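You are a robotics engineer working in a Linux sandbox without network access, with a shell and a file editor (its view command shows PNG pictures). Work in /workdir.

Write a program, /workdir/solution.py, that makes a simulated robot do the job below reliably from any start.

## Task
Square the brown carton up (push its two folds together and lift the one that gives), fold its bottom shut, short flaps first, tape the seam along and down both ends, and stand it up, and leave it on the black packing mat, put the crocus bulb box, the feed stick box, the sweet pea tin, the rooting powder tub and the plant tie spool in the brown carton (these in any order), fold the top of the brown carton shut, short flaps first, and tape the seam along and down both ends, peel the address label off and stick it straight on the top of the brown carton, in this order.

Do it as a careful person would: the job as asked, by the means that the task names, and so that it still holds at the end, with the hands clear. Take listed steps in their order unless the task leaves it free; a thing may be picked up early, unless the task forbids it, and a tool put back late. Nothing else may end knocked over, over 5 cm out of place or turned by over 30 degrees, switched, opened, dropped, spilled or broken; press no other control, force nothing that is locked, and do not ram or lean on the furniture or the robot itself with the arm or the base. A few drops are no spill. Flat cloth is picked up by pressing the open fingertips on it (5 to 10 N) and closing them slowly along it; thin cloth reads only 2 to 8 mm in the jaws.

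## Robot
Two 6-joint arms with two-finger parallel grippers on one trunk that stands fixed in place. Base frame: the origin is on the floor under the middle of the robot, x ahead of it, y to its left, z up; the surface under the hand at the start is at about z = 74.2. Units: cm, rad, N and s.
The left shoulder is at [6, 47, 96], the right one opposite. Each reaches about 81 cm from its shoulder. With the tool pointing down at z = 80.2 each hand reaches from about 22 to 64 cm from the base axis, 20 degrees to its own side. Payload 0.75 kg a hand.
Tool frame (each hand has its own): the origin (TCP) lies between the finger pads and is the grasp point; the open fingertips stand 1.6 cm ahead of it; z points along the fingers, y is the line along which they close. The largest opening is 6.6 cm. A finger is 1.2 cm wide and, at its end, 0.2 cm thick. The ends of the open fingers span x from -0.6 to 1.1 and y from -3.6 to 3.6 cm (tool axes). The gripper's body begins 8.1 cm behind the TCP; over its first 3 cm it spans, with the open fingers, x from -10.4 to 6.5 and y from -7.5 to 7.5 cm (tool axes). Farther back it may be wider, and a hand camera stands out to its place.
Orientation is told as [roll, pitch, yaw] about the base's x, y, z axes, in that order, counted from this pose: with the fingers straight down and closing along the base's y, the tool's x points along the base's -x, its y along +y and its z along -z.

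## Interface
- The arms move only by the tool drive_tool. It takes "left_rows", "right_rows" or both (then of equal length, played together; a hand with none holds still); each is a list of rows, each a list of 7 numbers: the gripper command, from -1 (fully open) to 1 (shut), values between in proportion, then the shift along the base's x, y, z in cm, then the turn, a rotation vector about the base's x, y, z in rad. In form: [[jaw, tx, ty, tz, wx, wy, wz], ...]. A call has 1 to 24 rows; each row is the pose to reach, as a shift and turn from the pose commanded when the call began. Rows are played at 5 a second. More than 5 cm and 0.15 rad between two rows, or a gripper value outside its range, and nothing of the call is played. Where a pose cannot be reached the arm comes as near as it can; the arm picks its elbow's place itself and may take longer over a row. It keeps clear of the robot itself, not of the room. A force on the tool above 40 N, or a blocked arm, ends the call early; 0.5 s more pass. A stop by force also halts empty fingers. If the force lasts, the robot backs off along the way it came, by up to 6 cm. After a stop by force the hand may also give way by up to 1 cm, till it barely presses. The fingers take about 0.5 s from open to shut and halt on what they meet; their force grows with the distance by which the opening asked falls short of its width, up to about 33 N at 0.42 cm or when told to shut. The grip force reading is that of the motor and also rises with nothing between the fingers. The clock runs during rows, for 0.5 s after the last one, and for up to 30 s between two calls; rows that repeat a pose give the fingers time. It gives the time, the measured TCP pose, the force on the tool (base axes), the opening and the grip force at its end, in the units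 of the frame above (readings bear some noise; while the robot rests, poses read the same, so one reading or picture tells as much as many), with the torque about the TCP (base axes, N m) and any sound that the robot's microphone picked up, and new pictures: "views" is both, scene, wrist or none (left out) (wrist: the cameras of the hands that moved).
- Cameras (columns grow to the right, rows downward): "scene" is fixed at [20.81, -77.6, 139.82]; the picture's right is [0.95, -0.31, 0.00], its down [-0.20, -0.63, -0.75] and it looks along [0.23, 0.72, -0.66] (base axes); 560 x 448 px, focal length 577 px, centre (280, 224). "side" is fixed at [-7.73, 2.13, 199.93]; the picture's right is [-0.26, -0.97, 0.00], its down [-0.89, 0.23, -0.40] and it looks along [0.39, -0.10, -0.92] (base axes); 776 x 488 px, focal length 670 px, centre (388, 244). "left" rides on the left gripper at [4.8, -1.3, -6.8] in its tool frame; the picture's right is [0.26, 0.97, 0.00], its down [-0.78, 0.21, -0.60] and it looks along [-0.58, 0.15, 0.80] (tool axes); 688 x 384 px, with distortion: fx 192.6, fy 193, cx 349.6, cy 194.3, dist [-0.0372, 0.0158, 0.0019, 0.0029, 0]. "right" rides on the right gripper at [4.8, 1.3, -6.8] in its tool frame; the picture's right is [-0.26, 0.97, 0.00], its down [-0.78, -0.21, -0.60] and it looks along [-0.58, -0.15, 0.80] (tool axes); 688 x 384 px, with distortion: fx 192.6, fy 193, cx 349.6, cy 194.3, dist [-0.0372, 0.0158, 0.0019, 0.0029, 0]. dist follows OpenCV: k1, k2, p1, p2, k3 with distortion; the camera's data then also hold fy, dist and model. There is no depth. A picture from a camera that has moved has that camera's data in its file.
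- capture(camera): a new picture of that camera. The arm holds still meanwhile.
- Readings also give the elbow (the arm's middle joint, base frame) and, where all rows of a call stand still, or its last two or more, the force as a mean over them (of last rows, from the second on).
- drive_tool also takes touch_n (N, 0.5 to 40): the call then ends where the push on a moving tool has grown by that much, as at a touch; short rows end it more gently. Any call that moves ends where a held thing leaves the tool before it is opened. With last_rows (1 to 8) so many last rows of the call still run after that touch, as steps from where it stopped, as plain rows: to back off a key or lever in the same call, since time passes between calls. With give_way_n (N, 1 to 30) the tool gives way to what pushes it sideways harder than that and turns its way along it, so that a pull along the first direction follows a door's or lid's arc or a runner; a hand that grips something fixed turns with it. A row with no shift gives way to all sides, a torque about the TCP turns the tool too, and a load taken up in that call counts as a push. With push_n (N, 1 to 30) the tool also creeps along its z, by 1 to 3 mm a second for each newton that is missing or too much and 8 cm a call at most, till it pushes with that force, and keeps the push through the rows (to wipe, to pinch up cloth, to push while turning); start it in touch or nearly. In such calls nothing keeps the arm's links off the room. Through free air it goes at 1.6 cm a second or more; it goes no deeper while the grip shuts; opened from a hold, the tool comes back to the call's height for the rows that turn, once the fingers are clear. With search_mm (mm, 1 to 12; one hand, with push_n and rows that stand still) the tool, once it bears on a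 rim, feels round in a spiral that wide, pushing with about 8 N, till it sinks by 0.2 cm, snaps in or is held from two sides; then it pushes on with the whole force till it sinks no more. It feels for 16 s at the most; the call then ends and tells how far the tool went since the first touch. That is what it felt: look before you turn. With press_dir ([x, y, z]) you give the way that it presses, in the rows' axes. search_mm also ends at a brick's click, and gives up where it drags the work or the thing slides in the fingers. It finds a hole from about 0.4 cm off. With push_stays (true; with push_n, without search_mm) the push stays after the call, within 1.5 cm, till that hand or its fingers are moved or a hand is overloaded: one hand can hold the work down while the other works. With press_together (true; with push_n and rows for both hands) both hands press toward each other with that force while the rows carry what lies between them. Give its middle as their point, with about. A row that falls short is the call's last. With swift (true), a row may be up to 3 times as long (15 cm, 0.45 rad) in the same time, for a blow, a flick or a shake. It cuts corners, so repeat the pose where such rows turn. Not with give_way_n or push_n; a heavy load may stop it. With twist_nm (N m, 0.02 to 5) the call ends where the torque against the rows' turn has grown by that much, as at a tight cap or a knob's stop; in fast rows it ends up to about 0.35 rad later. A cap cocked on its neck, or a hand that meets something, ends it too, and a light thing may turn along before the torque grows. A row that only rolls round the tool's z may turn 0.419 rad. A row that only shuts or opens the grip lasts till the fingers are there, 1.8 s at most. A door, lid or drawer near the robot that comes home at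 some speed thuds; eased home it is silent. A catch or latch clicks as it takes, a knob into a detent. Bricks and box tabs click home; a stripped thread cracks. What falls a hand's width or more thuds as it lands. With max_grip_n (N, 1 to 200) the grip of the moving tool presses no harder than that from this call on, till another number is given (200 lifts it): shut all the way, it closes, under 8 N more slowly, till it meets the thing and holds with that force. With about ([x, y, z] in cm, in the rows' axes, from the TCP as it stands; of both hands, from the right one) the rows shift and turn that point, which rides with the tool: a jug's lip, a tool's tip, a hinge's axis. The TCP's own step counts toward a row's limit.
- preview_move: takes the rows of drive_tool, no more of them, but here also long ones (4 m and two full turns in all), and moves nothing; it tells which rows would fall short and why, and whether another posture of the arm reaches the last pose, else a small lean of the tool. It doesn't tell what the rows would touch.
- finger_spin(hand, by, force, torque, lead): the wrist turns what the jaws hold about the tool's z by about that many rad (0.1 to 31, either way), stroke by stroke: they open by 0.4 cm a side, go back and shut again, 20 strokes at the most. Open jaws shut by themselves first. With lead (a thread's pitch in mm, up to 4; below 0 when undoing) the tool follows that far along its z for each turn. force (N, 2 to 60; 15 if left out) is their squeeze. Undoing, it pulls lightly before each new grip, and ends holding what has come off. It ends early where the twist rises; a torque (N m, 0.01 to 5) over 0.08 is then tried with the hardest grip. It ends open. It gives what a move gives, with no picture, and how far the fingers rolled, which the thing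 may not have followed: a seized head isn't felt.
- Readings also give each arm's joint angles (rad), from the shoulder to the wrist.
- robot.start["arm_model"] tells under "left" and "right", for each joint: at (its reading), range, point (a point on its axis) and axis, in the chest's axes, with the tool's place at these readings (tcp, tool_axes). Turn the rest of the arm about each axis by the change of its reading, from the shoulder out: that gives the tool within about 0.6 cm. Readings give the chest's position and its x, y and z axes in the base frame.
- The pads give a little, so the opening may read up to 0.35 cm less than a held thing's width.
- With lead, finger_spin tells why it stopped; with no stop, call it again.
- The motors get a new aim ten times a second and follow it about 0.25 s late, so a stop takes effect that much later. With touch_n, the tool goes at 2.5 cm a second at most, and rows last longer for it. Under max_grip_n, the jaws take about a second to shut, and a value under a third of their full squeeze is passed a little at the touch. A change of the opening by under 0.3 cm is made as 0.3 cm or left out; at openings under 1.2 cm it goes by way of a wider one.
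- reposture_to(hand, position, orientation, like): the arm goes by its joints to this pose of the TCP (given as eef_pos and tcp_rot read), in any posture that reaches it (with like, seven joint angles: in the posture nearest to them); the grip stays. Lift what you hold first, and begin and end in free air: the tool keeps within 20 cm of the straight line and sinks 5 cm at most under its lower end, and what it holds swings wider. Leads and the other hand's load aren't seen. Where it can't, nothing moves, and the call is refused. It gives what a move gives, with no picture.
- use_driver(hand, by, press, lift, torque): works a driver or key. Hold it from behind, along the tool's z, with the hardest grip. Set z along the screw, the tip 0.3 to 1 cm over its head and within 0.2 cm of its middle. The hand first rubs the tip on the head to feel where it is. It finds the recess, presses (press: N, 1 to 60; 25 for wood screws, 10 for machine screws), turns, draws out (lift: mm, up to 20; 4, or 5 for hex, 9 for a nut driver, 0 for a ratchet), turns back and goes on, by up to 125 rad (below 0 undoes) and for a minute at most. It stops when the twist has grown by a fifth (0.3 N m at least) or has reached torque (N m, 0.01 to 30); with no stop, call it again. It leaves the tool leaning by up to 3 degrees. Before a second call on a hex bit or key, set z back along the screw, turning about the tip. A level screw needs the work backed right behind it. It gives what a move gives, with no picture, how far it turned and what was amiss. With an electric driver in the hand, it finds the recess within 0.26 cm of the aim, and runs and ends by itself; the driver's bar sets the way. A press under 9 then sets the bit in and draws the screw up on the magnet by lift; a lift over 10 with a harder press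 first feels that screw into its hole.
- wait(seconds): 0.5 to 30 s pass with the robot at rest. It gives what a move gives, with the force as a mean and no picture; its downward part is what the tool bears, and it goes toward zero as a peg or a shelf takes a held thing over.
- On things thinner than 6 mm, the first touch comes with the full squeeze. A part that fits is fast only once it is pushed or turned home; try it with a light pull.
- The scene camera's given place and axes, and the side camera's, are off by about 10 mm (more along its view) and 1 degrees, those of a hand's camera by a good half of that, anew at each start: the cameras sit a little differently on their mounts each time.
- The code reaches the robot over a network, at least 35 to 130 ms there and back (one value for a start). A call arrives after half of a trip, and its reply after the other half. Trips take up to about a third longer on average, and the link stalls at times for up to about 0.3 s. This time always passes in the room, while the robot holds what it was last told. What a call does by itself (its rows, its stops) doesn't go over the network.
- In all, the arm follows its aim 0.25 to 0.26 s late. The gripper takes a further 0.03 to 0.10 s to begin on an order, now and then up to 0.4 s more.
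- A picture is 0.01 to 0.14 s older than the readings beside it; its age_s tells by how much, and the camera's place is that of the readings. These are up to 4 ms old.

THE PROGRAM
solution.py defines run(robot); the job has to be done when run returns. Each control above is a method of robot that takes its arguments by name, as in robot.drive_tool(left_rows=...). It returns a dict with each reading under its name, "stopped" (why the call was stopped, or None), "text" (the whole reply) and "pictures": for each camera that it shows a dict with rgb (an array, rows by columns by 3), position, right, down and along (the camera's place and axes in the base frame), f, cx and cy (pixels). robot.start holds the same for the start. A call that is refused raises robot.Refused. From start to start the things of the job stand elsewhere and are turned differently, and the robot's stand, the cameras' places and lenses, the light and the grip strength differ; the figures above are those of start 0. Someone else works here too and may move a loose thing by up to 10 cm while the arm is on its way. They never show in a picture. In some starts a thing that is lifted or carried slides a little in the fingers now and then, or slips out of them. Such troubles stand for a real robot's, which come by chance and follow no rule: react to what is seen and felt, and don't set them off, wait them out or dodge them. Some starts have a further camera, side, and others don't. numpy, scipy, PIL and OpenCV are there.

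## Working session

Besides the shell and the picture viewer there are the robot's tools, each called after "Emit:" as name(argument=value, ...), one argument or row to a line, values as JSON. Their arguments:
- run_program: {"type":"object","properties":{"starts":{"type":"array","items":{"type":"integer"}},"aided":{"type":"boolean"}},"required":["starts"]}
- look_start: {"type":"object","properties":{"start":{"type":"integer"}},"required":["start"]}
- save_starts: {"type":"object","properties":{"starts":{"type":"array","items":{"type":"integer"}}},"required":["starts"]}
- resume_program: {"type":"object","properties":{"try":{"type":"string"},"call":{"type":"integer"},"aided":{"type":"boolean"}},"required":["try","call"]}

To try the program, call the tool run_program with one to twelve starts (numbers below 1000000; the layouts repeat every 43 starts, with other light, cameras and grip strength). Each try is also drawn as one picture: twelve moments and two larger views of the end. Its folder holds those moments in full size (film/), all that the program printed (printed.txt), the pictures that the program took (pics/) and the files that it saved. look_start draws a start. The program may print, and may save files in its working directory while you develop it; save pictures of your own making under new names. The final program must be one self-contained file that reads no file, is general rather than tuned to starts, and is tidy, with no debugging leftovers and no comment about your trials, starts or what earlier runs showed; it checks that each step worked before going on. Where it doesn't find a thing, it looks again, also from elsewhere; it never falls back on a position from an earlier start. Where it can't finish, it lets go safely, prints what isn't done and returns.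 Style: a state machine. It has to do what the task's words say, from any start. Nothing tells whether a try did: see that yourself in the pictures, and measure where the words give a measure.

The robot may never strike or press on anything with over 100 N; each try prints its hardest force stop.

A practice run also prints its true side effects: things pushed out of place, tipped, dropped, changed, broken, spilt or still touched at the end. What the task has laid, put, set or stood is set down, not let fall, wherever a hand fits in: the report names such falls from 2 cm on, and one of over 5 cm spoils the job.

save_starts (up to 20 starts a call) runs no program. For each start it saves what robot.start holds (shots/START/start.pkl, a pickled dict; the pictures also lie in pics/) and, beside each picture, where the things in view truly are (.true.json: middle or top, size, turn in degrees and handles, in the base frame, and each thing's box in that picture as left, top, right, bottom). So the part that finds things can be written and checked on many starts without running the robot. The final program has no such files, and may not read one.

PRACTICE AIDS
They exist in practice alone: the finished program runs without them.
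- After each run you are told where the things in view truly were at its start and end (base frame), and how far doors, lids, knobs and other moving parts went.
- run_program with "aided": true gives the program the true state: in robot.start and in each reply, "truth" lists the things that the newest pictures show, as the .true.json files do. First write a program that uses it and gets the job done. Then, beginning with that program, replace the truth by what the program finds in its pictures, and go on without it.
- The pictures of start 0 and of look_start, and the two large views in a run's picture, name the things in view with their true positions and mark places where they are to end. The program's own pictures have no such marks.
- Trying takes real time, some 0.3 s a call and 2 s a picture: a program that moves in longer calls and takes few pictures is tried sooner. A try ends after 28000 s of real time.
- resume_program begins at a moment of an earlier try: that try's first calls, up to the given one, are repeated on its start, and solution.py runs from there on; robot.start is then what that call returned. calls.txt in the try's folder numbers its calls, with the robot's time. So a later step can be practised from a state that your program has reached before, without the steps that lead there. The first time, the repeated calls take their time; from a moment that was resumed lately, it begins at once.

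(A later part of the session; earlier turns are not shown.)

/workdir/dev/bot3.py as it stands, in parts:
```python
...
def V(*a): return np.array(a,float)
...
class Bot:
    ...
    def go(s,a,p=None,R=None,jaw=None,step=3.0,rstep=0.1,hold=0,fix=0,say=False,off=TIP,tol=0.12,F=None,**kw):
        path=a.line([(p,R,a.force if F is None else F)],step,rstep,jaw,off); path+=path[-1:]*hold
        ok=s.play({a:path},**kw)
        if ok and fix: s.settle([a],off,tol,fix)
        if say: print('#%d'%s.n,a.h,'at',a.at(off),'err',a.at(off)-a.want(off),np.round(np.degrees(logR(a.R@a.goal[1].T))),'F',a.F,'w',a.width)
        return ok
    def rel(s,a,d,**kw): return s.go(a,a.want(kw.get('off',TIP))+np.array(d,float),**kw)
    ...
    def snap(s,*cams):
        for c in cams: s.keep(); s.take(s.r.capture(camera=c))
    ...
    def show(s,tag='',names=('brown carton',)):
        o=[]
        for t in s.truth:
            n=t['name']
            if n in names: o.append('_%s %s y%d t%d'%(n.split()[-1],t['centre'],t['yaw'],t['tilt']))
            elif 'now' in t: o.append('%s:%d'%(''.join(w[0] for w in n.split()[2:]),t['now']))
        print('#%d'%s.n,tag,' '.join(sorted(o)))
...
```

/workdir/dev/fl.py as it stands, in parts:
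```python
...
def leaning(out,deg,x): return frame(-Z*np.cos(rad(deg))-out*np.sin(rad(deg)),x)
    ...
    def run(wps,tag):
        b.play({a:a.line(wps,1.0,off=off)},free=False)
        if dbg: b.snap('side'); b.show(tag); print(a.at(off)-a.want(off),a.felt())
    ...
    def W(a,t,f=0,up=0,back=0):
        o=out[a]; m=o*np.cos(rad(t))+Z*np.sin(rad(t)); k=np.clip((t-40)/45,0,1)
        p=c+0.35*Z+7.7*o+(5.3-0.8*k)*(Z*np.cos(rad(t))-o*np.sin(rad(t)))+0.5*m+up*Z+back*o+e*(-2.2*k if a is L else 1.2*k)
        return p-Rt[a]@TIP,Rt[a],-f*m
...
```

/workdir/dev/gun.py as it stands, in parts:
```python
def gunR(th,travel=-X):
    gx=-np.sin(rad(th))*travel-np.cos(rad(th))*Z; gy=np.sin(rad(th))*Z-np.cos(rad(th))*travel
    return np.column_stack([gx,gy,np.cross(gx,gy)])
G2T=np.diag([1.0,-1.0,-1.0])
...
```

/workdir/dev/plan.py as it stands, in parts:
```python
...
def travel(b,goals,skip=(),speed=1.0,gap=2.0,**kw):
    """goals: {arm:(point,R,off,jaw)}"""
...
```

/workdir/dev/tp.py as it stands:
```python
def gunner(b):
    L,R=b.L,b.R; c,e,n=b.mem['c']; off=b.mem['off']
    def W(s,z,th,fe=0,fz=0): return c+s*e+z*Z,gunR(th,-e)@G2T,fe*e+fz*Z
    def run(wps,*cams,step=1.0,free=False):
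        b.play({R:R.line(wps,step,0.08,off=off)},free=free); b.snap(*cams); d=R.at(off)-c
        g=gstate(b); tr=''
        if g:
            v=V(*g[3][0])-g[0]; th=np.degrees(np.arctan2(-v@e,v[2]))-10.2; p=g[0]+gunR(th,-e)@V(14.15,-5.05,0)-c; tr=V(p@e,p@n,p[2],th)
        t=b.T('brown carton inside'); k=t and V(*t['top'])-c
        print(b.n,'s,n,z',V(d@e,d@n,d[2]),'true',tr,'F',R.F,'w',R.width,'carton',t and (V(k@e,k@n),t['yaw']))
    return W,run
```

```bash
cd /workdir && cat dev/kin.py dev/cam.py dev/plan.py dev/wrap.py mk tools/dry.py
```

```text
import numpy as np, cv2
from scipy.spatial.transform import Rotation as Rot
R0 = np.diag([-1.0, 1.0, -1.0])
def rpy2R(r): return Rot.from_euler('xyz', r).as_matrix() @ R0
def R2rpy(R): return Rot.from_matrix(R @ R0).as_euler('xyz')
def rotv(v): return cv2.Rodrigues(np.asarray(v,float))[0]
def logR(R): return Rot.from_matrix(R).as_rotvec()
def unit(v):
    v=np.asarray(v,float); return v/np.linalg.norm(v)
def frame(z, x):
    z=unit(z); x=np.asarray(x,float); x=unit(x-z*(x@z)); return np.column_stack([x,np.cross(z,x),z])
def Rx(a): c,s=np.cos(a),np.sin(a); return np.array([[1,0,0],[0,c,-s],[0,s,c]])
def Ry(a): c,s=np.cos(a),np.sin(a); return np.array([[c,0,s],[0,1,0],[-s,0,c]])
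def Rz(a): c,s=np.cos(a),np.sin(a); return np.array([[c,-s,0],[s,c,0],[0,0,1]])
SG={'left':-1.0,'right':1.0}
SH={'left':np.array([6,47,96.]),'right':np.array([6,-47,96.])}
UP=np.array([5.955,0,30.]); FORE=30.0; HAND=19.98
LIM=np.array([[-3.054,3.054],[-1.815,1.2217],[0.035,3.1067],[-3.054,3.054],[-1.8326,2.199],[-3.054,3.054]])
def fk(h,q,full=False):
    s=SG[h]
    A=Rz(s*q[0]); B=A@Ry(q[1]); e=SH[h]+B@UP
    C=B@Ry(q[2]); w=e+C[:,2]*FORE
    D=C@Rz(s*q[3]); E=D@Ry(q[4]); F=E@Rz(s*q[5])
    p=w+F[:,2]*HAND
    if full:
        ax=np.array([[0,0,s],A[:,1],A[:,1],s*C[:,2],D[:,1],s*F[:,2]]); pt=np.array([SH[h],SH[h],e,w,w,w])
        return p,F,ax,pt
    return p,F
def jac(h,q):
    p,F,ax,pt=fk(h,q,True)
    return np.vstack([np.cross(ax,p-pt).T,ax.T])
def ik(h,p,R,near=None):
    s=SG[h]; w=p-R[:,2]*HAND-SH[h]
    q0=np.arctan2(w[1],w[0]); r=np.hypot(w[0],w[1]); d=np.hypot(r,w[2]); L=np.linalg.norm(UP); off=np.arctan2(UP[0],UP[2])
    c=(d*d-L*L-FORE**2)/(2*L*FORE)
    if abs(c)>1: return None
    b=np.arccos(c); a=np.arctan2(r,w[2])-np.arctan2(FORE*np.sin(b),L+FORE*np.cos(b))
    q1=a-off; q2=b+off
    M=(Rz(q0)@Ry(q1+q2)).T@R
    q4=np.arccos(np.clip(M[2,2],-1,1)); q3=np.arctan2(M[1,2],M[0,2]); q5=np.arctan2(M[2,1],-M[2,0])
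    wrap=lambda x:(x+np.pi)%(2*np.pi)-np.pi
    S=[np.array([s*q0,q1,q2,s*q3,q4,s*q5]),np.array([s*q0,q1,q2,s*wrap(q3+np.pi),-q4,s*wrap(q5+np.pi)])]
    if near is None: return S[0]
    for q in S:
        for i in (3,5): q[i]=near[i]+wrap(q[i]-near[i])
    return min(S,key=lambda q:np.abs(q-near).sum())
def margin(q): return -9 if q is None else min((q-LIM[:,0]).min(),(LIM[:,1]-q).min())
def q6(a): return np.array([a[0],a[1],a[3],a[4],a[5],a[6]],float)
class Cam:
    def __init__(s,pic):
        s.rgb=pic.get('rgb'); s.p=np.array(pic['position'],float)
        U,_,V=np.linalg.svd(np.column_stack([pic['right'],pic['down'],pic['along']])); s.R=U@V
        s.f=np.array([pic['f'],pic.get('fy',pic['f'])],float); s.c=np.array([pic['cx'],pic['cy']],float)
        s.dist=np.array(pic.get('dist',np.zeros(5)),float)
    def project(s,P):
        Q=(np.asarray(P,float)-s.p)@s.R; z=np.maximum(Q[...,2],1e-3); x,y=Q[...,0]/z,Q[...,1]/z
        k1,k2,p1,p2,k3=s.dist; r=np.minimum(x*x+y*y,9); g=1+r*(k1+r*(k2+r*k3))
        return np.stack([x*g+2*p1*x*y+p2*(r+2*x*x),y*g+p1*(r+2*y*y)+2*p2*x*y],-1)*s.f+s.c-0.5
    def ray(s,uv):
        uv=np.asarray(uv,float); K=np.array([[s.f[0],0,s.c[0]-.5],[0,s.f[1],s.c[1]-.5],[0,0,1]])
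        n=cv2.undistortPointsIter(uv.reshape(-1,1,2),K,s.dist,None,None,(3,40,1e-6)).reshape(-1,2)
        d=np.c_[n,np.ones(len(n))]@s.R.T
        return (d/np.linalg.norm(d,axis=1,keepdims=True)).reshape(uv.shape[:-1]+(3,))
    def on_plane(s,uv,z):
        d=s.ray(uv); return s.p+d*((z-s.p[2])/d[...,2:3])
class Box:
    def __init__(s,centre,size,R=np.eye(3),round=False):
        s.c,s.half,s.R,s.round=np.array(centre,float),np.array(size,float)/2,R,round
    def dist(s,P):
        Q=np.abs((P-s.c)@s.R)
        d=np.stack([np.hypot(Q[...,0],Q[...,1])-s.half[0],Q[...,2]-s.half[2]],-1) if s.round else Q-s.half
        return np.linalg.norm(np.maximum(d,0),axis=-1)+np.minimum(d.max(-1),0)
BODY=np.array([[x,y,-9.8,1.8] for x in (-2,2) for y in (-5.9,-3,0,3,5.9)]+[[-5.3,0,-11.5,2.6],[-8,1,-11,2.6],[-8,-1,-11,2.6],[4.6,0,-8.6,2.1],[0,0,-13,3.2],[0,0,-16.5,3.2],[0,0,-20,3.6]])
FINGER=np.array([[0,.2,1.0,.7],[-.1,.55,-.8,1.1],[-.3,1.0,-3.2,1.7],[-.5,1.4,-6.2,2.2]])
def hand_balls(width):
    f=FINGER+[0,width/2,0,0]
    return np.vstack([f,f*[1,-1,1,1],BODY])
def arm_balls(h,q,hand):
    p,F,_,pt=fk(h,q,True); k=np.linspace(0,1,7)[1:,None]
    links=np.vstack([pt[3]+(pt[2]-pt[3])*k,pt[2]+(pt[0]-pt[2])*k[:4]])
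    return np.vstack([np.c_[p+hand[:,:3]@F.T,hand[:,3]],np.c_[links,np.full(len(links),3.6)]])
def solve(h,p,R,bend=1):
    q=ik(h,p,R)
    if q is not None and bend<0: q=ik(h,p,R,q+[0,0,0,-np.pi*np.sign(q[3]),-2*q[4],-np.pi*np.sign(q[5])])
    return q if margin(q)>0.04 and q[4]*bend>0.2 else None
class Planner:
    def __init__(s,a,boxes,balls,width):
        s.a,s.boxes,s.other=a,boxes,balls
        s.hand=np.vstack([hand_balls(width),a.held])
    def clear(s,qs):
        B=np.array([arm_balls(s.a.h,q,s.hand) for q in qs]); P,r=B[...,:3],B[...,3]
        d=[(x.dist(P)-r).min(1) for x in s.boxes]
        d.append((np.linalg.norm(P[:,:,None]-s.other[:,:3],axis=-1)-r[...,None]-s.other[:,3]).min((1,2))-1.0)
        return np.array(d).T
    def ok(s,qs): return qs is not None and (s.clear(qs)>s.need).all()
    def joints(s,q0,q1):
        return np.linspace(q0,q1,int(np.abs((q1-q0)*[1,1,1,.5,.6,.4]).max()/0.05)+2)
    def straight(s,q0,q1):
        (p0,Ra),(p1,Rb)=fk(s.a.h,q0),fk(s.a.h,q1); w=logR(Rb@Ra.T); qs=[q0]
        for t in np.linspace(0,1,int(max(norm(p1-p0)/2,norm(w)/0.08))+2)[1:]:
            q=ik(s.a.h,p0+(p1-p0)*t,rotv(w*t)@Ra,qs[-1])
            if margin(q)<0.02 or q[4]*np.sign(q0[4])<0.2 or np.abs(q-qs[-1]).max()>0.25: return None
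            qs.append(q)
        return np.array(qs) if np.abs(qs[-1]-q1).max()<0.01 else None
    def link(s,q0,q1):
        for way in (s.straight,s.joints):
            qs=way(q0,q1)
            if s.ok(qs): return qs
    def route(s,q0,q1,gap=2.0):
        s.need=np.minimum(gap,s.clear([q0,q1]).min(0)-0.15)
        qs=s.link(q0,q1)
        if qs is not None: return qs
        rng=np.random.default_rng(0); ends=[[q0[None]],[q1[None]]]; found=[]
        for i in range(600):
            tree,other=ends[i%2],ends[1-i%2]; stem=tree[rng.integers(len(tree))]
            t=rng.uniform(0,0.6)*(rng.random()<0.7); p,R=fk(s.a.h,stem[-1]+t*(other[0][0]-stem[-1]))
            q=solve(s.a.h,p+(rng.normal(size=3)+[0,0,0.8])*rng.uniform(2,9),rotv(rng.normal(size=3)*0.15)@R,np.sign(q0[4]))
            if q is None or not s.ok([q]): continue
            leg=s.link(stem[-1],q)
            if leg is None: continue
            tree.append(np.vstack([stem,leg[1:]]))
            for far in [other[0],min(other,key=lambda v:norm(v[-1]-q))]:
                leg=s.link(q,far[-1])
                if leg is not None:
                    qs=np.vstack([tree[-1],leg[1:],far[::-1][1:]]); found.append(qs[::-1] if i%2 else qs); break
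            if len(found)>=4: break
        if not found: raise Unreachable('no way for the %s arm'%s.a.h)
        qs=min(found,key=len)
        for i in range(12):
            j,k=sorted(rng.integers(len(qs),size=2))
            leg=s.link(qs[j],qs[k]) if k>j+3 else None
            if leg is not None and len(leg)<=k-j: qs=np.vstack([qs[:j],leg,qs[k+1:]])
        return qs
def timed(h,qs,speed=1.0):
    P=[fk(h,q) for q in qs]
    d=[max(norm(b[0]-a[0])/4.0,norm(logR(b[1]@a[1].T))/0.125,np.abs(v).max()/0.16)/speed for a,b,v in zip(P,P[1:],np.diff(qs,axis=0))]
    t=np.r_[0,np.cumsum(d)]; w=np.r_[0.5,np.ones(int(t[-1])),0.6,0.25]; ts=np.cumsum(w)/w.sum()*t[-1]
    return [fk(h,np.array([np.interp(x,t,qs[:,j]) for j in range(6)])) for x in ts]
def travel(b,goals,skip=(),speed=1.0,gap=2.0,**kw):
    """goals: {arm:(point,R,off,jaw)}"""
    boxes=[x for k,x in b.world.items() if k not in skip]; routes={}; at={a:a.gq for a in (b.L,b.R)}; hands={}
    for a,(p,R,off,jaw) in goals.items():
        q=solve(a.h,p-R@off,R,np.sign(a.gq[4]))
        if q is None: raise Unreachable('%s %s %s'%(a.h,p,ik(a.h,p-R@off,R)))
        o=b.R if a is b.L else b.L; jaw=a.jaw if jaw is None else jaw
        pl=Planner(a,boxes,arm_balls(o.h,at[o],np.vstack([hand_balls(o.width),o.held])),max(a.width,3.3*(1-jaw))); hands[a]=pl.hand
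        routes[a]=[(jaw,*x) for x in timed(a.h,pl.route(ik(a.h,*a.goal,a.gq),q,gap),speed)]; at[a]=q
    if len(routes)==2:
        n=max(map(len,routes.values())); B=[np.array([arm_balls(a.h,v[3],hands[a]) for v in a.plan(r+r[-1:]*(n-len(r)))]) for a,r in routes.items()]
        d=np.linalg.norm(B[0][:,:,None,:3]-B[1][:,None,:,:3],axis=-1)-B[0][:,:,None,3]-B[1][:,None,:,3]
        if d.min()>min(4,d[0].min()-0.2,d[-1].min()-0.2): return b.play(routes,**kw)
    return all(b.play({a:r},**kw) for a,r in routes.items())
def reposture(b,a,p,R,bend):
    q=solve(a.h,p,R,bend)
    if q is None: raise Unreachable('reposture %s'%ik(a.h,p,R))
    b.keep(); b.take(b.r.reposture_to(hand=a.h,position=p.tolist(),orientation=R2rpy(R).tolist(),like=[q[0],q[1],0.0,*map(float,q[2:])]))
    a.aim=(p,R); a.gq=a.q.copy(); a.goal=(a.p,a.R); a.side=np.zeros(6); a.bias=np.zeros(6); a.lost=True
def room(mat):
    m=V(mat[0],mat[1],0)
    return dict(table=Box(V(60,0,64.1),(200,300,20.2)),platform=Box(V(0,0,72),(41,120,20)),pole=Box(V(-8,0,120),(10,10,90)),
        planter=Box(m+V(18.5,48,124),(26,26,50),round=True),card=Box(m+V(31,14,85),(22,42,24)),printer=Box(m+V(24,-10,78),(16,14,8.5)))
import pickle,base64,traceback,sys,types
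_m=types.ModuleType('solmod'); _m.__dict__.update(globals()); sys.modules['solmod']=_m
for _v in list(globals().values()):
    if isinstance(_v,type) and _v.__module__==__name__: _v.__module__='solmod'
def run(robot):
    b=Bot(robot); b.mem={}; b.states={}
    if RESUME:
        n,arms,b.mem=pickle.loads(base64.b64decode(RESUME)); b.n=n
        for h in arms: b.arm[h].__dict__.update(arms[h])
    b.world=b.mem.setdefault('world',{})
    try: main(b)
    except Exception as e: print('Traceback',type(e).__name__,e,[(f.name,f.lineno) for f in traceback.extract_tb(e.__traceback__)][1:])
    b.keep(); pickle.dump(b.states,open('states.pkl','wb'))
#!/usr/bin/env python3
# mk [-r RUN CALL] files...   builds solution.py; with -r the arm state after that call is put in
import sys,pickle,base64,os,py_compile,glob
os.chdir('/workdir'); a=sys.argv[1:]; res='None'
if a[0]=='-r':
    run=glob.glob('runs/%s*'%a[1])[0]; S=pickle.load(open(run+'/states.pkl','rb')); n=int(a[2]); a=a[3:]
    res=repr(base64.b64encode(S[n]).decode())
src=''.join(open(f).read() for f in ['dev/kin.py','dev/cam.py','dev/bot3.py','dev/plan.py']+a)
src+='\nRESUME=%s\n'%res+open('dev/wrap.py').read()
open('solution.py','w').write(src); py_compile.compile('solution.py',doraise=True)
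import sys,pickle,os,importlib.util,numpy as np,json,glob,base64
os.chdir('/workdir/tmp')
spec=importlib.util.spec_from_file_location('sol','/workdir/solution.py'); S=importlib.util.module_from_spec(spec); spec.loader.exec_module(S)
st=int(sys.argv[1]) if len(sys.argv)>1 else 21
start=pickle.load(open('/workdir/shots/%d/start.pkl'%st,'rb'))
truth={}
for f in glob.glob('/workdir/shots/%d/pics/*.true.json'%st):
    d=json.load(open(f)); d=d if isinstance(d,list) else d.get('things',d)
    for t in d: truth[t['name']]=t
class Rob:
    class Refused(Exception): pass
    def __init__(s):
        s.start=dict(start); s.start['truth']=list(truth.values()); s.r={k:v for k,v in s.start.items() if k not in('pictures','arm_model')}; s.r['stopped']=None; s.t=0
        s.pose={h:(np.array(start[h+'_eef_pos']),S.rpy2R(start[h+'_tcp_rot'])) for h in S.HANDS}; s.q={h:S.q6(start[h+'_joint angles']) for h in S.HANDS}
        if getattr(S,'RESUME',None):
            n,arms,mem=pickle.loads(base64.b64decode(S.RESUME))
            for h in arms: s.pose[h]=arms[h]['aim']; s.q[h]=arms[h]['q']
    def drive_tool(s,**kw):
        for h in S.HANDS:
            rows=kw.get(h+'_rows')
            if not rows: continue
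            p0,R0=s.pose[h]; a=np.zeros(7); k=3 if kw.get('swift') else 1
            for r in rows:
                r=np.array(r); assert np.linalg.norm(r[1:4]-a[1:4])<=5*k and np.linalg.norm(S.logR(S.rotv(r[4:])@S.rotv(a[4:]).T))<=0.15*k,('row too long',h,r,a); a=r
                p,R=p0+r[1:4],S.rotv(r[4:])@R0; s.q[h]=S.ik(h,p,R,s.q[h])
            s.pose[h]=(p,R); s.r[h+'_eef_pos']=p; s.r[h+'_tcp_rot']=S.R2rpy(R); q=s.q[h]; s.r[h+'_joint angles']=[q[0],q[1],0,*q[2:]]; n=len(rows)
        s.t+=0.2*n+0.6; s.r['clock']=s.t
        return dict(s.r)
    def reposture_to(s,hand,position,orientation,like):
        h=hand; s.pose[h]=(np.array(position),S.rpy2R(orientation)); s.q[h]=S.q6(like); s.r[h+'_eef_pos']=position; s.r[h+'_tcp_rot']=orientation; s.r[h+'_joint angles']=like; s.t+=4
        return dict(s.r)
    def capture(s,camera): 
        r=dict(s.r); r['pictures']={camera:start['pictures'].get(camera,start['pictures']['scene'])}; return r
    def wait(s,seconds): s.t+=seconds; return dict(s.r)
r=Rob()
import io,contextlib
buf=io.StringIO()
with contextlib.redirect_stdout(buf): S.run(r)
o=buf.getvalue(); print(o[o.index('Traceback'):] if 'Traceback' in o else o[-3000:] if 'Error' in o or 'Unreach' in o or len(sys.argv)>2 else 'ok','t=%.0f'%r.t)
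```

```bash
cd /workdir && grep -l "W(-12.55,-5.5,65" runs/0*/solution.py; for r in $(grep -l "W(-12.55,-5.5,65" runs/0*/solution.py); do d=$(dirname $r); echo $d; cat $d/printed.txt; done; cat runs/071_start21/printed.txt; cat dev/fl.py dev/ov.py dev/sq.py
```

```text
runs/057_start21/solution.py
runs/057_start21
[37.65 -9.9  91.8 ] [ 0.69 -0.72 -0.  ]
clock: 185.4
left_eef_pos: [33.4, -5.34, 93.89]
left_tcp_rot: [-0.005, 0.7, 2.337]
left_contact_forc 185.4 [ 0.18 -0.02  1.96 -2.97 -1.2   0.03] [ 0.18 -0.02  1.95 -2.97 -1.21  0.03] [-0.53  0.1  -0.64]
#121 right at [ 38.62 -37.8   75.97] err [ 0.01  0.07 -0.03] [ 0. -0. -0.] F [1.3 0.4 4.1] w 4.28
#125 right at [ 57.23 -39.58  79.45] err [-0.21  0.01 -0.55] [ 0.  1. -0.] F [ -0.6   1.1 -10. ] w 2.07
127 s,n,z [ 34.99  -9.31 -11.91] true [ 33.49  -9.01 -12.4    7.65] F [ 0.3  0.6 -8.5] w 2.07 carton (array([0.32, 0.04]), 134.0)
133 s,n,z [15.51  0.01 -4.39] true [ 13.93   0.06  -4.64 -12.34] F [-4.3 -1.  -5.7] w 2.07 carton (array([ 0.39, -0.03]), 134.0)
  ++ 134 {'heard': 'rip'}
135 s,n,z [13.87 -0.08 -4.51] true [ 12.83  -0.03  -4.98 -10.63] F [11.4 -2.9 -5.7] w 2.07 carton (array([ 0.39, -0.03]), 134.0)
  ++ 136 {'heard': 'rip, rip, rip'}
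137 s,n,z [ 3.32 -0.05  1.91] true [ 2.24  0.12  1.65 -5.96] F [5.6 2.6 2.8] w 2.05 carton (array([ 0.39, -0.03]), 134.0)
  ++ 138 {'heard': 'rip'}
#140  _carton [43.4, -4.8, 86.8] y134 t90 bbf:90 bw:92 fbf:88 lbf:90 rbf:90 rtf:0 rw:87
  ++ 143 {'heard': 'rip, rip, rip, rip'}
  ++ 144 {'heard': 'rip'}
146 s,n,z [-9.11  0.25  1.78] true [-9.52  0.19  1.71 42.04] F [ 0.5 -7.9  2.5] w 2.07 carton (array([0.32, 0.18]), 134.0)
#146  _carton [43.5, -4.7, 86.8] y134 t90 bbf:90 fbf:88 ftf:0 lbf:90 lw:87 rbf:89 rw:87
150 s,n,z [-12.11   0.16  -0.84] true [-12.53   0.06  -1.09  63.18] F [-1.9  2.2  0. ] w 2.05 carton (array([0.39, 0.11]), 134.0)
153 s,n,z [-11.96   0.08  -5.24] true [-12.64   0.06  -5.59  62.6 ] F [-1.7  3.5 -0.6] w 2.05 carton (array([0.39, 0.11]), 134.0)
155 s,n,z [-11.78  -0.09  -5.97] true [-12.56   0.04  -6.26  49.24] F [-2.5 10.3 -9.1] w 2.07 carton (array([0.39, 0.11]), 134.0)
  ++ 156 {'heard': 'snap'}
157 s,n,z [-11.91  -0.08  -5.87] true [-12.92   0.01  -6.17  39.1 ] F [-2.   9.9 -6.9] w 2.07 carton (array([0.39, 0.11]), 134.0)
159 s,n,z [-12.57   0.01  -5.53] true [-13.64  -0.04  -5.83  30.92] F [-3.5 10.5 -4.7] w 2.07 carton (array([0.39, 0.11]), 134.0)
161 s,n,z [-13.01   0.15  -5.22] true [-14.24  -0.3   -5.4   22.65] F [-3.  10.4 -3.2] w 2.07 carton (array([0.39, 0.11]), 134.0)
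164 s,n,z [-19.05  -0.02  -3.97] true [-20.29  -0.39  -4.02  20.58] F [ 0.8 -9.1 -3.3] w 2.07 carton (array([0.39, 0.11]), 134.0)
#164  _carton [43.5, -4.7, 86.8] y134 t90 bbf:90 bw:92 fbf:88 lbf:90 lw:87 rbf:89 rw:87
gap 7.289192217714108
gap 5.105444145001105
#271 left at [36.5  -6.87 85.84] err [1.23 0.39 0.69] [ 0. -1.  0.] F [-0.8  8.2 18.8] w 6.59
#273 held _carton [34.0, -17.1, 79.8] y139 t91 btf:81 bw:92 ftf:90 ltf:90 rbf:89 rtf:90 rw:87
[ 38.8 -10.8  84.6] (array([ 39. , -11.5,  84.6]), array([ 0.75, -0.66, -0.  ]), array([ 0.66,  0.75, -0.  ]))
#280 right at [ 38.59 -37.96  76.01] err [-0.02 -0.09  0.01] [ 0. -0. -0.] F [ 2.  -0.4  2.9] w 4.28
#284 right at [ 57.32 -39.71  79.42] err [-0.12 -0.11 -0.58] [ 0.  1. -0.] F [-0.3  0.  -9.1] w 2.09
290 s,n,z [15.58  0.16 -4.45] true [ 13.85   0.21  -4.8  -11.91] F [-3.2 -2.  -6.1] w 2.09 carton (array([ 0.64, -0.35]), 139.0)
292 s,n,z [14.1  -0.4  -4.92] true [ 13.03  -0.28  -5.43 -10.2 ] F [10.3 -3.  -9.8] w 2.13 carton (array([ 0.64, -0.35]), 139.0)
  ++ 293 {'heard': 'rip, rip, rip'}
294 s,n,z [ 3.32 -0.11  1.68] true [ 1.84  0.07  1.39 -6.33] F [ 5.5  2.2 -1. ] w 2.07 carton (array([ 0.64, -0.35]), 139.0)
#296  _carton [33.9, -17.3, 79.4] y139 t89 btf:90 bw:92 ftf:90 rbf:89 rtf:90 rw:87
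  ++ 298 {'heard': 'rip, rip, rip'}
  ++ 299 {'heard': 'rip'}
300 s,n,z [-9.07  0.16  1.67] true [-9.82  0.14  1.41 42.07] F [ 0.5 -6.7  2.4] w 2.07 carton (array([ 0.64, -0.35]), 139.0)
#300  _carton [34.0, -17.2, 79.7] y139 t91 btf:90 bw:92 ftf:90 ltf:90 rtf:90 rw:87
304 s,n,z [-11.56   0.18  -0.76] true [-12.31   0.21  -1.25  53.65] F [-1.6  2.2 -0.6] w 2.07 carton (array([ 0.64, -0.35]), 138.0)
306 s,n,z [-11.4    0.18  -4.47] true [-12.35   0.21  -5.08  53.47] F [-1.9 -5.8  0.1] w 2.07 carton (array([ 0.64, -0.35]), 138.0)
308 s,n,z [-11.26  -0.06  -5.34] true [-12.35   0.14  -5.8   39.85] F [-1.4  8.9 -9.4] w 2.07 carton (array([ 0.64, -0.35]), 138.0)
310 s,n,z [-11.61  -0.    -5.11] true [-12.92   0.07  -5.59  31.67] F [-1.4  9.2 -8.8] w 2.07 carton (array([ 0.64, -0.35]), 138.0)
312 s,n,z [-12.3    0.13  -4.99] true [-13.72   0.07  -5.39  23.67] F [-1.5  9.1 -7.2] w 2.07 carton (array([ 0.64, -0.35]), 138.0)
315 s,n,z [-16.97   0.03   5.3 ] true [-18.18   0.07   4.98  21.23] F [ 0.2  0.2 -9.9] w 2.07 carton (array([ 0.64, -0.35]), 138.0)
#315  _carton [34.0, -17.2, 79.7] y138 t91 bbf:89 btf:90 bw:92 ftf:90 ltf:90 rtf:90
  ++ 319 {'heard': 'snap'}
#324 right at [ 38.73 -37.99  75.95] err [ 0.12 -0.12 -0.05] [-0. -0.  0.] F [2.9 0.7 4.7] w 2.07
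([43.1, -35.9, 76.9], 4.0, 0, [[33.9, -38.2, 76.9]])
import os; DRY=os.getcwd().endswith('/tmp')
def cframe(b,yaw):
    b.snap('side','scene') if False else b.snap('side')
    ws={n:b.T('brown carton %s wall'%n) for n in ('left','right','back')}; ws['front']=b.T('brown carton')
    if ws['left'] and ws['right'] and ws['left']['centre'][2]>77: l,r=V(*ws['left']['centre']),V(*ws['right']['centre']); c=(l+r)/2; e=unit((l-r)*[1,1,0])
    elif ws['back'] and ws['front'] and ws['back']['centre'][2]>77: c=(V(*ws['back']['centre'])+ws['front']['centre'])/2; e=Rz(rad(ws['front']['yaw']))@X
    else: print('no truth'); return b.mem['c']
    e=e*np.sign(e@Rz(rad(yaw))@X)
    return c+5*Z,e,np.cross(Z,e)
def leaning(out,deg,x): return frame(-Z*np.cos(rad(deg))-out*np.sin(rad(deg)),x)
def onflap(h,out,t,r,Rt,deep=0):
    m=out*np.cos(rad(t))+Z*np.sin(rad(t))
    return h+r*(-out*np.sin(rad(t))+Z*np.cos(rad(t)))+(0.6*abs(Rt[:,0]@m)+0.18-deep)*m
def azim(d): return V(np.cos(rad(d)),np.sin(rad(d)),0)
def fold(b,a,h,out,xdir,swing=O,lean=42,short=True,hold=3,dbg=False,shut=2.1,t0=0):
    al=rad(24); face=-out*np.cos(al)+Z*np.sin(al); Rv=rotv(np.cross(Z,swing))@frame(-Z,xdir); N=7 if short else 13
    def Rt(l): return rotv(np.cross(out,Z)*rad(l))@Rv
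    off=V(0,-np.sign(Rv[:,1]@out)*3.5,1.6)
    def P(i,u): return h-out*i+Z*u
    def edge(t,f,up=0): return P(7.5*np.sin(rad(t)),7.5*np.cos(rad(t))+up)-2.5*face,None,-N*f*(Z+0.2*out)
    def run(wps,tag):
        b.play({a:a.line(wps,1.0,off=off)},free=False)
        if dbg: b.snap('side'); b.show(tag); print(a.at(off)-a.want(off),a.felt())
    travel(b,{a:(edge(t0-5,0,3)[0],Rt(lean),off,-1)})
    b.go(a,edge(t0,0,1)[0],off=off,fix=1)
    run([edge(t0,0),edge(t0+2,0.5)],0); run([edge(12,1)],12); run([edge(20,1),edge(30,0.8)],30)
    run([edge(t,0.6) for t in (40,50,60)],60)
    run([(P(5.4,1.5),Rt(lean*0.7),-N*0.7*Z),(P(5.4,0.7),Rt(10 if short else 25)),(P(5.4,0.1),Rt(0 if short else 20))],90)
    if short:
        b.play({a:a.line([(P(4.2,-3.0),rotv(np.cross(Z,xdir)*rad(10))@Rv)],1.5,off=off)},free=False); b.jaws({a:jaw_for(shut)})
        if dbg: b.snap('side'); b.show('squeezed')
    b.wait(hold)
    if short: b.jaws({a:jaw_for(5.5)}); b.rel(a,12*Z,F=O)
    else: b.play({a:a.line([(P(3.5,3.5),None,O),(P(3,7),Rt(30)),(P(6,11),Rt(30))],2,off=off)})
def press_both(b,c,e,n,at=-5,lean=40,N=18):
    L=b.L; Rt=leaning(-e,lean,Z); p=c+at*e+0.55*Z
    travel(b,{L:(p+8*Z,Rt,TIP,-1)},skip=('carton',))
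    b.go(L,p+5*Z,step=1.5,free=False); b.go(L,p,F=-N*Z,step=1,free=False,say=1); print(L.felt())
def needlean(h,p,toward,least=0,far=57.8):
    for l in range(least,61,2):
        if norm(p+21.6*(Z*np.cos(rad(l))+toward*np.sin(rad(l)))-SH[h])<far: break
    return l
def gapof(b,paths):
    B=[np.array([arm_balls(a.h,v[3],hand_balls(3.3*(1-v[0]))) for v in a.plan(r)]) for a,r in paths.items()]; k=min(map(len,B)); B=[x[:k] for x in B]
    D=np.linalg.norm(B[0][:,:,None,:3]-B[1][:,None,:,:3],axis=-1)-B[0][:,:,None,3]-B[1][:,None,:,3]
    if DRY: print([(round(d.min(),1),*map(int,np.unravel_index(d.argmin(),d.shape))) for d in D])
    return D.min((1,2))
SPIN=-20
def close_long(b,c,e,n,t0=-45,dbg=True):
    L,R=b.L,b.R; out={L:n,R:-n}; jaw={L:1,R:-1}
    d=0.64*n-0.77*e; Rt={L:leaning(d,50,-0.77*n-0.64*e)@Rz(rad(SPIN)),R:leaning(-n,24,-n)}
    def W(a,t,f=0,up=0,back=0):
        o=out[a]; m=o*np.cos(rad(t))+Z*np.sin(rad(t)); k=np.clip((t-40)/45,0,1)
        p=c+0.35*Z+7.7*o+(5.3-0.8*k)*(Z*np.cos(rad(t))-o*np.sin(rad(t)))+0.5*m+up*Z+back*o+e*(-2.2*k if a is L else 1.2*k)
        return p-Rt[a]@TIP,Rt[a],-f*m
    def both(steps,tag,**kw):
        paths={a:[(jaw[a],*W(a,*x)) for x in steps] for a in (L,R)}; print('gap',gapof(b,paths).min())
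        b.play(paths,**kw)
        if dbg: b.snap('side'); b.show(tag); print([(a.at()-a.want(),a.felt()) for a in (L,R)])
    travel(b,{a:(*W(a,t0,0,4,3)[:2],O,jaw[a]) for a in (R,L)}); b.settle([L,R])
    both([(t0,0,2,2),(t0,0,0.5,1)]+[(t,2) for t in np.arange(t0,41,8)],40,free=False)
    both([(t,f) for t,f in zip(np.linspace(46,90,8),np.linspace(4,12,8))]+[(90,12)]*2,90,free=False)
    b.play({R:R.line([(R.want()+2.5*e,None)],1.5,off=TIP),L:[(1,*W(L,*x)) for x in [(88,8),(86,4),(80,0),(70,0,0.5),(60,0,1,1),(50,0,2,2)]]},free=(L,))
    Rp=leaning(-e,48,-Z); p=c-5*e+0.55*Z
    b.play({L:L.line([(p+6.5*Z+2*n,Rp)],jaw=-1,off=TIP)}); b.go(L,p+2.5*Z+n,step=1.5,F=-2*Z,free=False); b.go(L,p,F=-16*Z,step=1,free=False,say=1)
    b.play({R:R.line([(R.want(),None,O),(R.want()+5*Z-3*n,None)],off=TIP)}); b.snap('side'); b.show('held')
def corner(h,C,Rc,al,cam,f=0,out=0):
    s=SG[h]; e,n,u=Rc.T; k=s*(11.35*e-7.85*n); d=-s*unit(e-n); al=rad(al)
    return C+k+d*(3.3-out-0.6*abs(np.sin(al))),frame(d*np.cos(al)-u*np.sin(al),u*cam),-f*unit(k)
def overpath(c,psi,to,land,sg,d=7.0):
    C0=V(c[0],c[1],92.1-d); C1=V(to[0],to[1],74.2+d); M=V(min(to[0],c[0],38)-1,(c[1]+to[1])/2,94.5); R0_=Rz(rad(psi)); ax=unit(R0_@V(1,-1,0))
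    turn=rad(land-(psi-90))
    up=[(C0+(M-C0)*[t*t,t*t,t],R0_,1,t) for t in np.linspace(0,1,9)]
    roll=[(M,rotv(ax*f*sg)@R0_,np.cos(f),1) for f in np.linspace(0,np.pi,31)[1:]]
    down=[(C1+(M-C1)*[t*t,t*t,t],Rz(turn*(1-t))@roll[-1][1],-1,t) for t in np.linspace(1,0,13)[1:]]
    return up,roll,down
def turnover(b,c,e,to,N=10,dbg=True):
    L,R=b.L,b.R; psi=np.degrees(np.arctan2(e[1],e[0])); up,roll,down=overpath(c,psi,to,-135,1); pitch={L:(30,10,35),R:(30,10,40)}
    def W(a,C,Rc,k,t,f=N,out=0,dz=0):
        a0,am,a1=pitch[a]; al=a0 if k>0 else a1
        return corner(a.h,C+dz*Z,Rc,k*(al+(am-al)*t),1,f,out)
    def both(fn,**kw):
        ok=b.play({a:[(a.jaw,p-Rt@TIP,Rt,F) for p,Rt,F in fn(a)] for a in (L,R)},**{'free':False,**kw})
        if dbg: b.snap('scene'); t=b.T('brown carton'); print(b.n,t and (t['centre'],t['yaw'],t['tilt']),'gap %.2f'%norm(L.at()-R.at()),L.F,R.F)
        return ok
    travel(b,{a:(*W(a,*up[0],0,6)[:2],TIP,-1) for a in (L,R)}); b.settle([L,R])
    both(lambda a:[W(a,*up[0],0,o) for o in (4,2,1.2,0.6,0.2)]+[W(a,*up[0],f) for f in (2,5,8,N,N)])
    both(lambda a:[W(a,*x) for x in up[1:]]); both(lambda a:[W(a,*x) for x in roll[:15]]); both(lambda a:[W(a,*x) for x in roll[15:]])
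    both(lambda a:[W(a,*x) for x in down[:-1]]+[W(a,*down[-1],dz=z) for z in (0.5,0,-0.4,-0.8,-0.8)])
    both(lambda a:[W(a,*down[-1],f,o,z) for f,o,z in ((5,0,-0.4),(0,0,0),(0,1,0),(0,3,0),(0,5,1),(0,7,4),(0,8,8),(0,8,12),(0,8,16))],free=True)
def upright(b,yaw):
    b.snap('side'); t=b.T('brown carton inside')
    if not t or t["top"][2]>80 or abs(t["yaw"])==90: 
        t=b.T('brown carton')
        if not t or t['centre'][2]<77: print('no truth'); return V(38,-10,84.6),azim(yaw),azim(yaw+90)
        e=azim(t['yaw']); c=V(*t['centre'][:2],84.6)-7.67*np.cross(Z,e); e=e*np.sign(e@azim(yaw)); return c,e,np.cross(Z,e)
    e=azim(t['yaw']); e=e*np.sign(e@azim(yaw)); return V(*t['top'][:2],84.6),e,np.cross(Z,e)
def splay(b,c,e,n,to=75):
    L,R=b.L,b.R; out={L:n,R:-n}
    def W(a,t,f=0,up=0):
        o=out[a]; m=o*np.cos(rad(t))-Z*np.sin(rad(t))
        return c+7.5*o+5.5*(o*np.sin(rad(t))+Z*np.cos(rad(t)))-0.6*m+up*Z,leaning(o,40,o),f*m
    travel(b,{a:(*W(a,-25,0,6)[:2],TIP,1) for a in (L,R)}); b.settle([L,R])
    b.play({a:a.line([W(a,-25),W(a,-10,1)]+[W(a,t,2) for t in np.linspace(0,to,9)],1.5,off=TIP) for a in (L,R)},free=False)
    b.snap('side','scene'); b.show('pressed')
    b.play({a:a.line([W(a,to-20,0,1),W(a,20,0,3),W(a,20,0,9)],2,off=TIP) for a in (L,R)})
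    b.snap('side','scene'); b.show('free'); b.wait(10); b.snap('side'); b.show('later')
def gather(b,c,e,n,tos=(7.3,6.3,5.3)):
    L,R=b.L,b.R; out={L:n,R:-n}
    def W(a,r,z,f=0): o=out[a]; return c+(r+0.6)*o+z*Z,leaning(o,25,o),-f*o
    travel(b,{a:(*W(a,15,9)[:2],TIP,1) for a in (L,R)})
    b.play({a:a.line([W(a,14,4.5),W(a,11,4.5)],2,off=TIP) for a in (L,R)})
    for r in tos:
        b.play({a:a.line([W(a,r+1,4.8,2),W(a,r,5,2)],1.2,off=TIP) for a in (L,R)},free=False); b.wait(2); b.snap('side'); b.show('pushed')
        b.play({a:a.line([W(a,11,5)],2,off=TIP) for a in (L,R)}); b.snap('side'); b.show('free')
    b.play({a:a.line([W(a,13,14)],2,off=TIP) for a in (L,R)})
def swing(b,c,e,to,psi):
    R=b.R; p0=np.degrees(np.arctan2(e[1],e[0]))
    def W(t,z=0):
        ee=azim(p0+(psi-p0)*t); n=np.cross(Z,ee)
        return c+(V(*to,c[2])-c)*t-11.2*ee+z*Z,leaning(-n,12,n)
    travel(b,{R:(*W(0,10),TIP,-0.5)}); b.go(R,W(0,-0.3)[0],fix=1); b.jaws({R:1},2)
    b.play({R:R.line([W(t,-0.2) for t in np.linspace(0,1,13)],2,off=TIP)},free=False)
    b.jaws({R:-0.3}); b.rel(R,11*Z)
EL,ER=V(0.6,0,1.6),V(0,-3.3,1.6)
def lean(Rc,sign,deg,x): return Rc@frame([0,sign*np.sin(rad(deg)),-np.cos(rad(deg))],x)
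def pop(b):
    L,R=b.L,b.R
    b.snap('side')
    t=b.T('brown carton'); a=rad(t['yaw']+90); Rc=Rz(a); c=V(*t['centre'][:2],74.2)
    u=Rc@Y; v=Rc@X
    RL=lean(Rc,-1,18,-Y); RR=lean(Rc,1,14,-X)
    tipL=c+u*11.6; tipR=c-u*27.0
    b.play({L:L.line([(tipL+4*Z,RL)],jaw=-0.6,off=EL),R:R.line([(tipR+4*Z,RR)],jaw=-1,off=ER)})
    b.play({L:L.line([(tipL+1.2*Z,RL)],1,off=EL),R:R.line([(tipR+1.0*Z,RR)],1,off=ER)}); b.settle([L,R])
    b.feel(L,-Z,2,EL); b.feel(R,-Z,2,ER); z0=L.at(EL)[2]-0.37,R.at(ER)[2]-0.05
    b.go(L,V(*tipL[:2],z0[0]+0.39),off=EL,fix=2,tol=0.08)
    b.go(R,V(*tipR[:2],z0[1]+0.87),off=ER,fix=2,tol=0.08)
    gap=lambda:(L.at(EL)-R.at(ER))@u
    while gap()>37.5: b.rel(R,0.4*u,off=ER,step=0.2)
    A=L.at(EL); C=R.at(ER)
    def squeeze(d,lift):
        eL=A-L.at(EL); eR=C+lift*Z-R.at(ER)
        eL=eL-u*(eL@u); eR=eR-u*(eR@u); eL[2]=0
        return b.both(-d*1.3*u+0.6*eL,d*0.7*u+0.6*eR,0.5,free=False)
    b.both(-0.3*u,0.7*u,0.2,free=False)
    b.rel(R,2.5*Z+0.1*u,step=0.5,free=False)
    for i in range(20):
        ok=squeeze(0.2,2.5)
        if not ok or b.wall()>4 or norm(L.F)>35 or norm(R.F)>35: break
    return Rc,A,z0
def erect(b,Rc,z0):
    L,R=b.L,b.R; u=Rc@Y
    A=L.at(EL); B=A-22*u; B[2]=z0[1]+0.35
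    def arc(t,r=15): return B+r*(-u*np.cos(rad(t))+Z*np.sin(rad(t)))
    def say(t): print(b.n,t,b.wall(),R.at(ER)-arc(t),R.F)
    b.play({L:L.line([(A-0.8*u-0.2*Z,None)],0.4,off=EL),R:R.line([(arc(25)+0.8*u,None)],0.6,off=ER)},free=False)
    b.play({L:L.line([(A-0.2*u,None)],0.4,off=EL),R:R.line([(arc(t)+0.3*u,None) for t in range(30,71,5)],2,off=ER)},free=False); say(70)
    ts=np.linspace(70,92,9)[1:]
    b.play({L:L.line([(A-0.2*u,lean(Rc,-1,38,-Y))],off=EL,rstep=0.05),R:R.line([(arc(t)-0.3*Z*(t-70)/22,lean(Rc,1,14-8*(t-70)/22,-X)) for t in ts]+[(arc(92)-1.3*Z,None)],2,off=ER)},free=False); say(92)
    b.play({L:L.line([(A+4*u+4*Z,None),(A+18*u+18*Z,None)],off=EL)})
    b.play({R:R.line([(arc(t)-dz*Z,None) for t,dz in ((100,1.3),(110,1.1),(120,0.9),(132,0.8))],1,off=ER)},free=False); say(132)
    b.wait(6)
    b.play({R:R.line([(arc(t)-dz*Z,None) for t,dz in ((120,0.2),(110,0),(100,-0.3))]+[(arc(90)-u+3*Z,None),(arc(90)-12*u+8*Z,None)],2,off=ER)}); say(90)
def flip(b):
    L,R=b.L,b.R
    b.snap('side')
    w=V(*b.T('brown carton back wall')['centre']); Rc=Rz(rad(b.T('brown carton')['yaw']+90))
    R1=Rc@frame(X,-Y); g=w+Rc@V(-5.4,0,0)
    b.go(R,V(24,-25,100),R1,off=O,jaw=-0.8)
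    b.go(R,g+Rc@V(-10.5,0,2.2),off=O,say=1); b.snap('right'); b.play({R:R.line([(g+Rc@V(-4,0,2.0),None),(g-2*Rc@X,None),(g,None)],2)}); b.settle([R])
    b.go(R,jaw=1,hold=2,free=False,say=1); b.snap('right')
    R2=frame(-Z,-X)
    b.play({R:R.line([(g+V(0,0,6),None),(V(34,-8,101),Rc@Ry(rad(35))@frame(X,-Y)),(V(39,-15,101),R2),(V(39,-15,94),R2)],2.5)}); b.snap('scene','side'); b.show()
    b.go(R,V(39,-15,92.8),off=O,fix=1); b.show(); b.go(R,V(39,-15,92.2),off=O,free=False,say=1); b.show()
    b.go(R,jaw=0,hold=2,free=False); b.rel(R,12*Z); b.snap('scene','side','right'); b.show()
```

```bash
cd /workdir && sed -n 140,165p runs/057_start21/calls.txt | cut -c1-120; cat > dev/e45.py <<'E'
def main(b):
    L,R=b.L,b.R
    c,e,n=b.mem['c']; W,run=gunner(b)
    b.go(L,F=-16*Z,free=False)
    run([W(-10.5,1.8,55,0,-5),W(-11.5,1.0,62,2,-4),W(-11.5,0,65,4,0)],'scene')
    for z in (-2,-4,-6.5): run([W(-11.3,z,65,6,0)],'scene')
    for th in (55,48,42): run([W(-11.3,-6.5,th,6,0)],'scene')
    run([W(-14,-6.5,42),W(-17,-4,42),W(-17,6,30)],'scene','side',free=True); b.show()
    b.go(L,F=O,free=False); b.rel(L,6*Z+6*n)
    travel(b,{R:(*W(5,14,10)[:2],b.mem['off'],None)}); b.snap('side')
    travel(b,{R:(V(50,-35,92),gunR(10,-e)@G2T,b.mem['off'],None)})
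    travel(b,{L:(c-19*e+2*Z,leaning(-e,35,-e),O,-1)}); b.snap('left','side')
E
./mk -r 057 148 dev/sq.py dev/fl.py dev/gun.py dev/tp.py dev/ov.py dev/e45.py && python3 tools/dry.py
```

```text
140 216.0 s capture
141 221.5 s drive_tool
142 226.8 s drive_tool
143 232.2 s drive_tool
144 233.9 s drive_tool
145 234.0 s capture
146 234.2 s capture
147 235.8 s drive_tool
148 237.1 s drive_tool
149 240.8 s drive_tool
150 241.0 s capture
151 242.6 s drive_tool
152 242.8 s capture
153 242.9 s capture
154 244.6 s drive_tool
155 244.7 s capture
156 246.2 s drive_tool
157 246.3 s capture
158 247.6 s drive_tool
159 247.7 s capture
160 249.2 s drive_tool
161 249.3 s capture
162 251.4 s drive_tool
163 251.6 s capture
164 251.7 s capture
Traceback Unreachable right [ 41.12 -13.5  105.8 ] [ 0.75 -0.21  1.84  2.93  0.06 -3.11] [('main', 542), ('travel', 288)]
 t=18
```

```bash
cd /workdir && sed -i 's/W(5,14,10)/W(-5,12,10)/' dev/e45.py && ./mk -r 057 148 dev/sq.py dev/fl.py dev/gun.py dev/tp.py dev/ov.py dev/e45.py && python3 tools/dry.py
```

```text
ok t=29
```

Emit:
resume_program(
  try="057_start21",
  call=148,
  aided=true,
)

```text
start 21: the program ran to its end; ended at 270 s after 26 calls; force stops 0; side effects: sw gun is still touched; picture: runs/073_start21/film.png
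truly, at the start (base frame, cm): brown carton middle [38.5, 0.5, 74.4], turned -90.0 degrees; black packing mat top [38.5, -7.0, 74.2], turned 90.0 degrees; crocus bulb box middle [33.4, 27.2, 76.0], turned -89.0 degrees; brown carton inside top [34.0, 0.5, 82.0], turned -90.0 degrees; feed stick box middle [42.5, 24.8, 75.2], turned -70.0 degrees; sweet pea tin middle [54.4, 19.2, 75.1], turned -37.0 degrees; rooting powder tub middle [56.6, 27.4, 76.0], turned -85.0 degrees; plant tie spool middle [56.5, 3.4, 76.0], turned 29.0 degrees; address label middle [61.5, -17.0, 81.5], turned -90.0 degrees; hanging planter middle [57.0, 41.0, 121.1], turned 90.0 degrees; brown carton front bottom flap middle [29.6, 0.5, 74.4], turned to 0.0 degrees (shut 90.0, open 0.0); brown carton back bottom flap middle [29.6, -14.5, 75.3], turned to 0.0 degrees (shut 90.0, open 0.0); brown carton left wall middle [38.5, 4.0, 75.0], turned to 2.0 degrees (shut 90.0, open 0.0); brown carton left bottom flap middle [30.0, 4.0, 75.0], turned to 0.0 degrees (shut 90.0, open 0.0); brown carton back wall middle [38.5, -14.5, 75.3], turned to 178.0 degrees (shut 90.0, open 0.0); brown carton left top flap middle [47.0, 4.0, 75.0], turned to 0.0 degrees (shut 90.0, open 0.0)
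truly, at the end (base frame, cm): brown carton middle [43.7, -4.6, 86.8], turned 135.0 degrees; crocus bulb box middle [33.4, 27.2, 76.0], turned -89.0 degrees; brown carton inside top [38.3, -10.1, 91.3], turned 135.0 degrees; feed stick box middle [42.5, 24.8, 75.2], turned -70.0 degrees; sweet pea tin middle [54.4, 19.2, 75.1], turned -37.0 degrees; rooting powder tub middle [56.6, 27.4, 76.0], turned -85.0 degrees; plant tie spool middle [56.5, 3.4, 76.0], turned 29.0 degrees; address label middle [61.5, -17.0, 81.5], turned -90.0 degrees; red tape gun middle [50.7, -36.4, 106.1], turned -80.0 degrees; brown carton right wall middle [30.1, -2.0, 86.8], turned to 87.6 degrees (shut 90.0, open 0.0); brown carton right bottom flap middle [32.7, -4.8, 91.5], turned to 89.7 degrees (shut 90.0, open 0.0); brown carton right top flap middle [30.2, -1.9, 78.4], turned to -0.0 degrees (shut 90.0, open 0.0); brown carton back bottom flap middle [35.1, -12.4, 91.9], turned to 90.0 degrees (shut 90.0, open 0.0); brown carton front bottom flap middle [41.0, -7.3, 92.0], turned to 88.8 degrees (shut 90.0, open 0.0); brown carton back wall middle [32.4, -15.1, 86.8], turned to 92.4 degrees (shut 90.0, open 0.0); brown carton back top flap middle [32.5, -15.0, 78.0], turned to 0.8 degrees (shut 90.0, open 0.0)
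truly, parts that move: brown carton front bottom flap turns from 90 (shut) to 0 (open) degrees: 0 at the start, 0 to 90.3 on the way, 88.8 at the end; brown carton back bottom flap turns from 90 (shut) to 0 (open) degrees: 0 at the start, -0.8 to 90.3 on the way, 90 at the end; brown carton left wall turns from 90 (shut) to 0 (open) degrees: 2 at the start, 2 to 135 on the way, 87.6 at the end; brown carton left bottom flap turns from 90 (shut) to 0 (open) degrees: 0 at the start, 0 to 153.8 on the way, 90.1 at the end; brown carton back wall turns from 90 (shut) to 0 (open) degrees: 178 at the start, 45 to 178 on the way, 92.4 at the end; brown carton left top flap turns from 90 (shut) to 0 (open) degrees: 0 at the start, 0 to 0 on the way, 0 at the end; brown carton back top flap turns from 90 (shut) to 0 (open) degrees: 0 at the start, -1.7 to 3.5 on the way, 0.8 at the end; brown carton front top flap turns from 90 (shut) to 0 (open) degrees: 0.2 at the start, -2.3 to 4.1 on the way, 0.7 at the end
151 s,n,z [-11.82   0.15   0.91] true [-12.17  -0.29   0.61  63.18] F [-3.7 -4.   0.6] w 2.05 carton (array([0.32, 0.18]), 134.0)
153 s,n,z [-11.79   0.7    0.87] true [-12.09  -0.58   0.6   65.85] F [-6.6 11.3  9.2] w 2.05 carton (array([0.32, 0.18]), 134.0)
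155 s,n,z [-12.24   0.88  -0.01] true [-12.13  -0.8    0.63  70.07] F [-7.4 12.5 12.9] w 2.11 carton (array([0.32, 0.18]), 134.0)
157 s,n,z [-12.92   0.76  -2.44] true [-11.81  -1.32   0.79  79.2 ] F [-9.6 15.3 12.3] w 2.36 carton (array([0.53, 0.26]), 135.0)
159 s,n,z [-13.44   0.57  -2.21] true [-11.75  -1.72   0.84  70.14] F [-10.7  15.4  10.4] w 2.36 carton (array([0.53, 0.26]), 135.0)
161 s,n,z [-13.81   0.71  -1.94] true [-11.83  -1.69   0.8   62.59] F [-13.2  16.2  14.1] w 2.36 carton (array([0.53, 0.26]), 135.0)
163 s,n,z [-13.54   1.14  -1.2 ] true [-11.9   -1.52   0.7   53.99] F [-11.   15.3  17.6] w 2.3 carton (array([0.6 , 0.33]), 135.0)
166 s,n,z [-16.96   0.1    5.23] true [-17.9   -0.53   5.22  27.57] F [-0.5  0.8 -8.9] w 1.98 carton (array([0.6 , 0.33]), 135.0)
#166  _carton [43.7, -4.6, 86.8] y135 t90 bbf:90 fbf:88 lbf:90 lw:87 rbf:89 rw:87
  ++ 169 {'heard': 'snap'}
```

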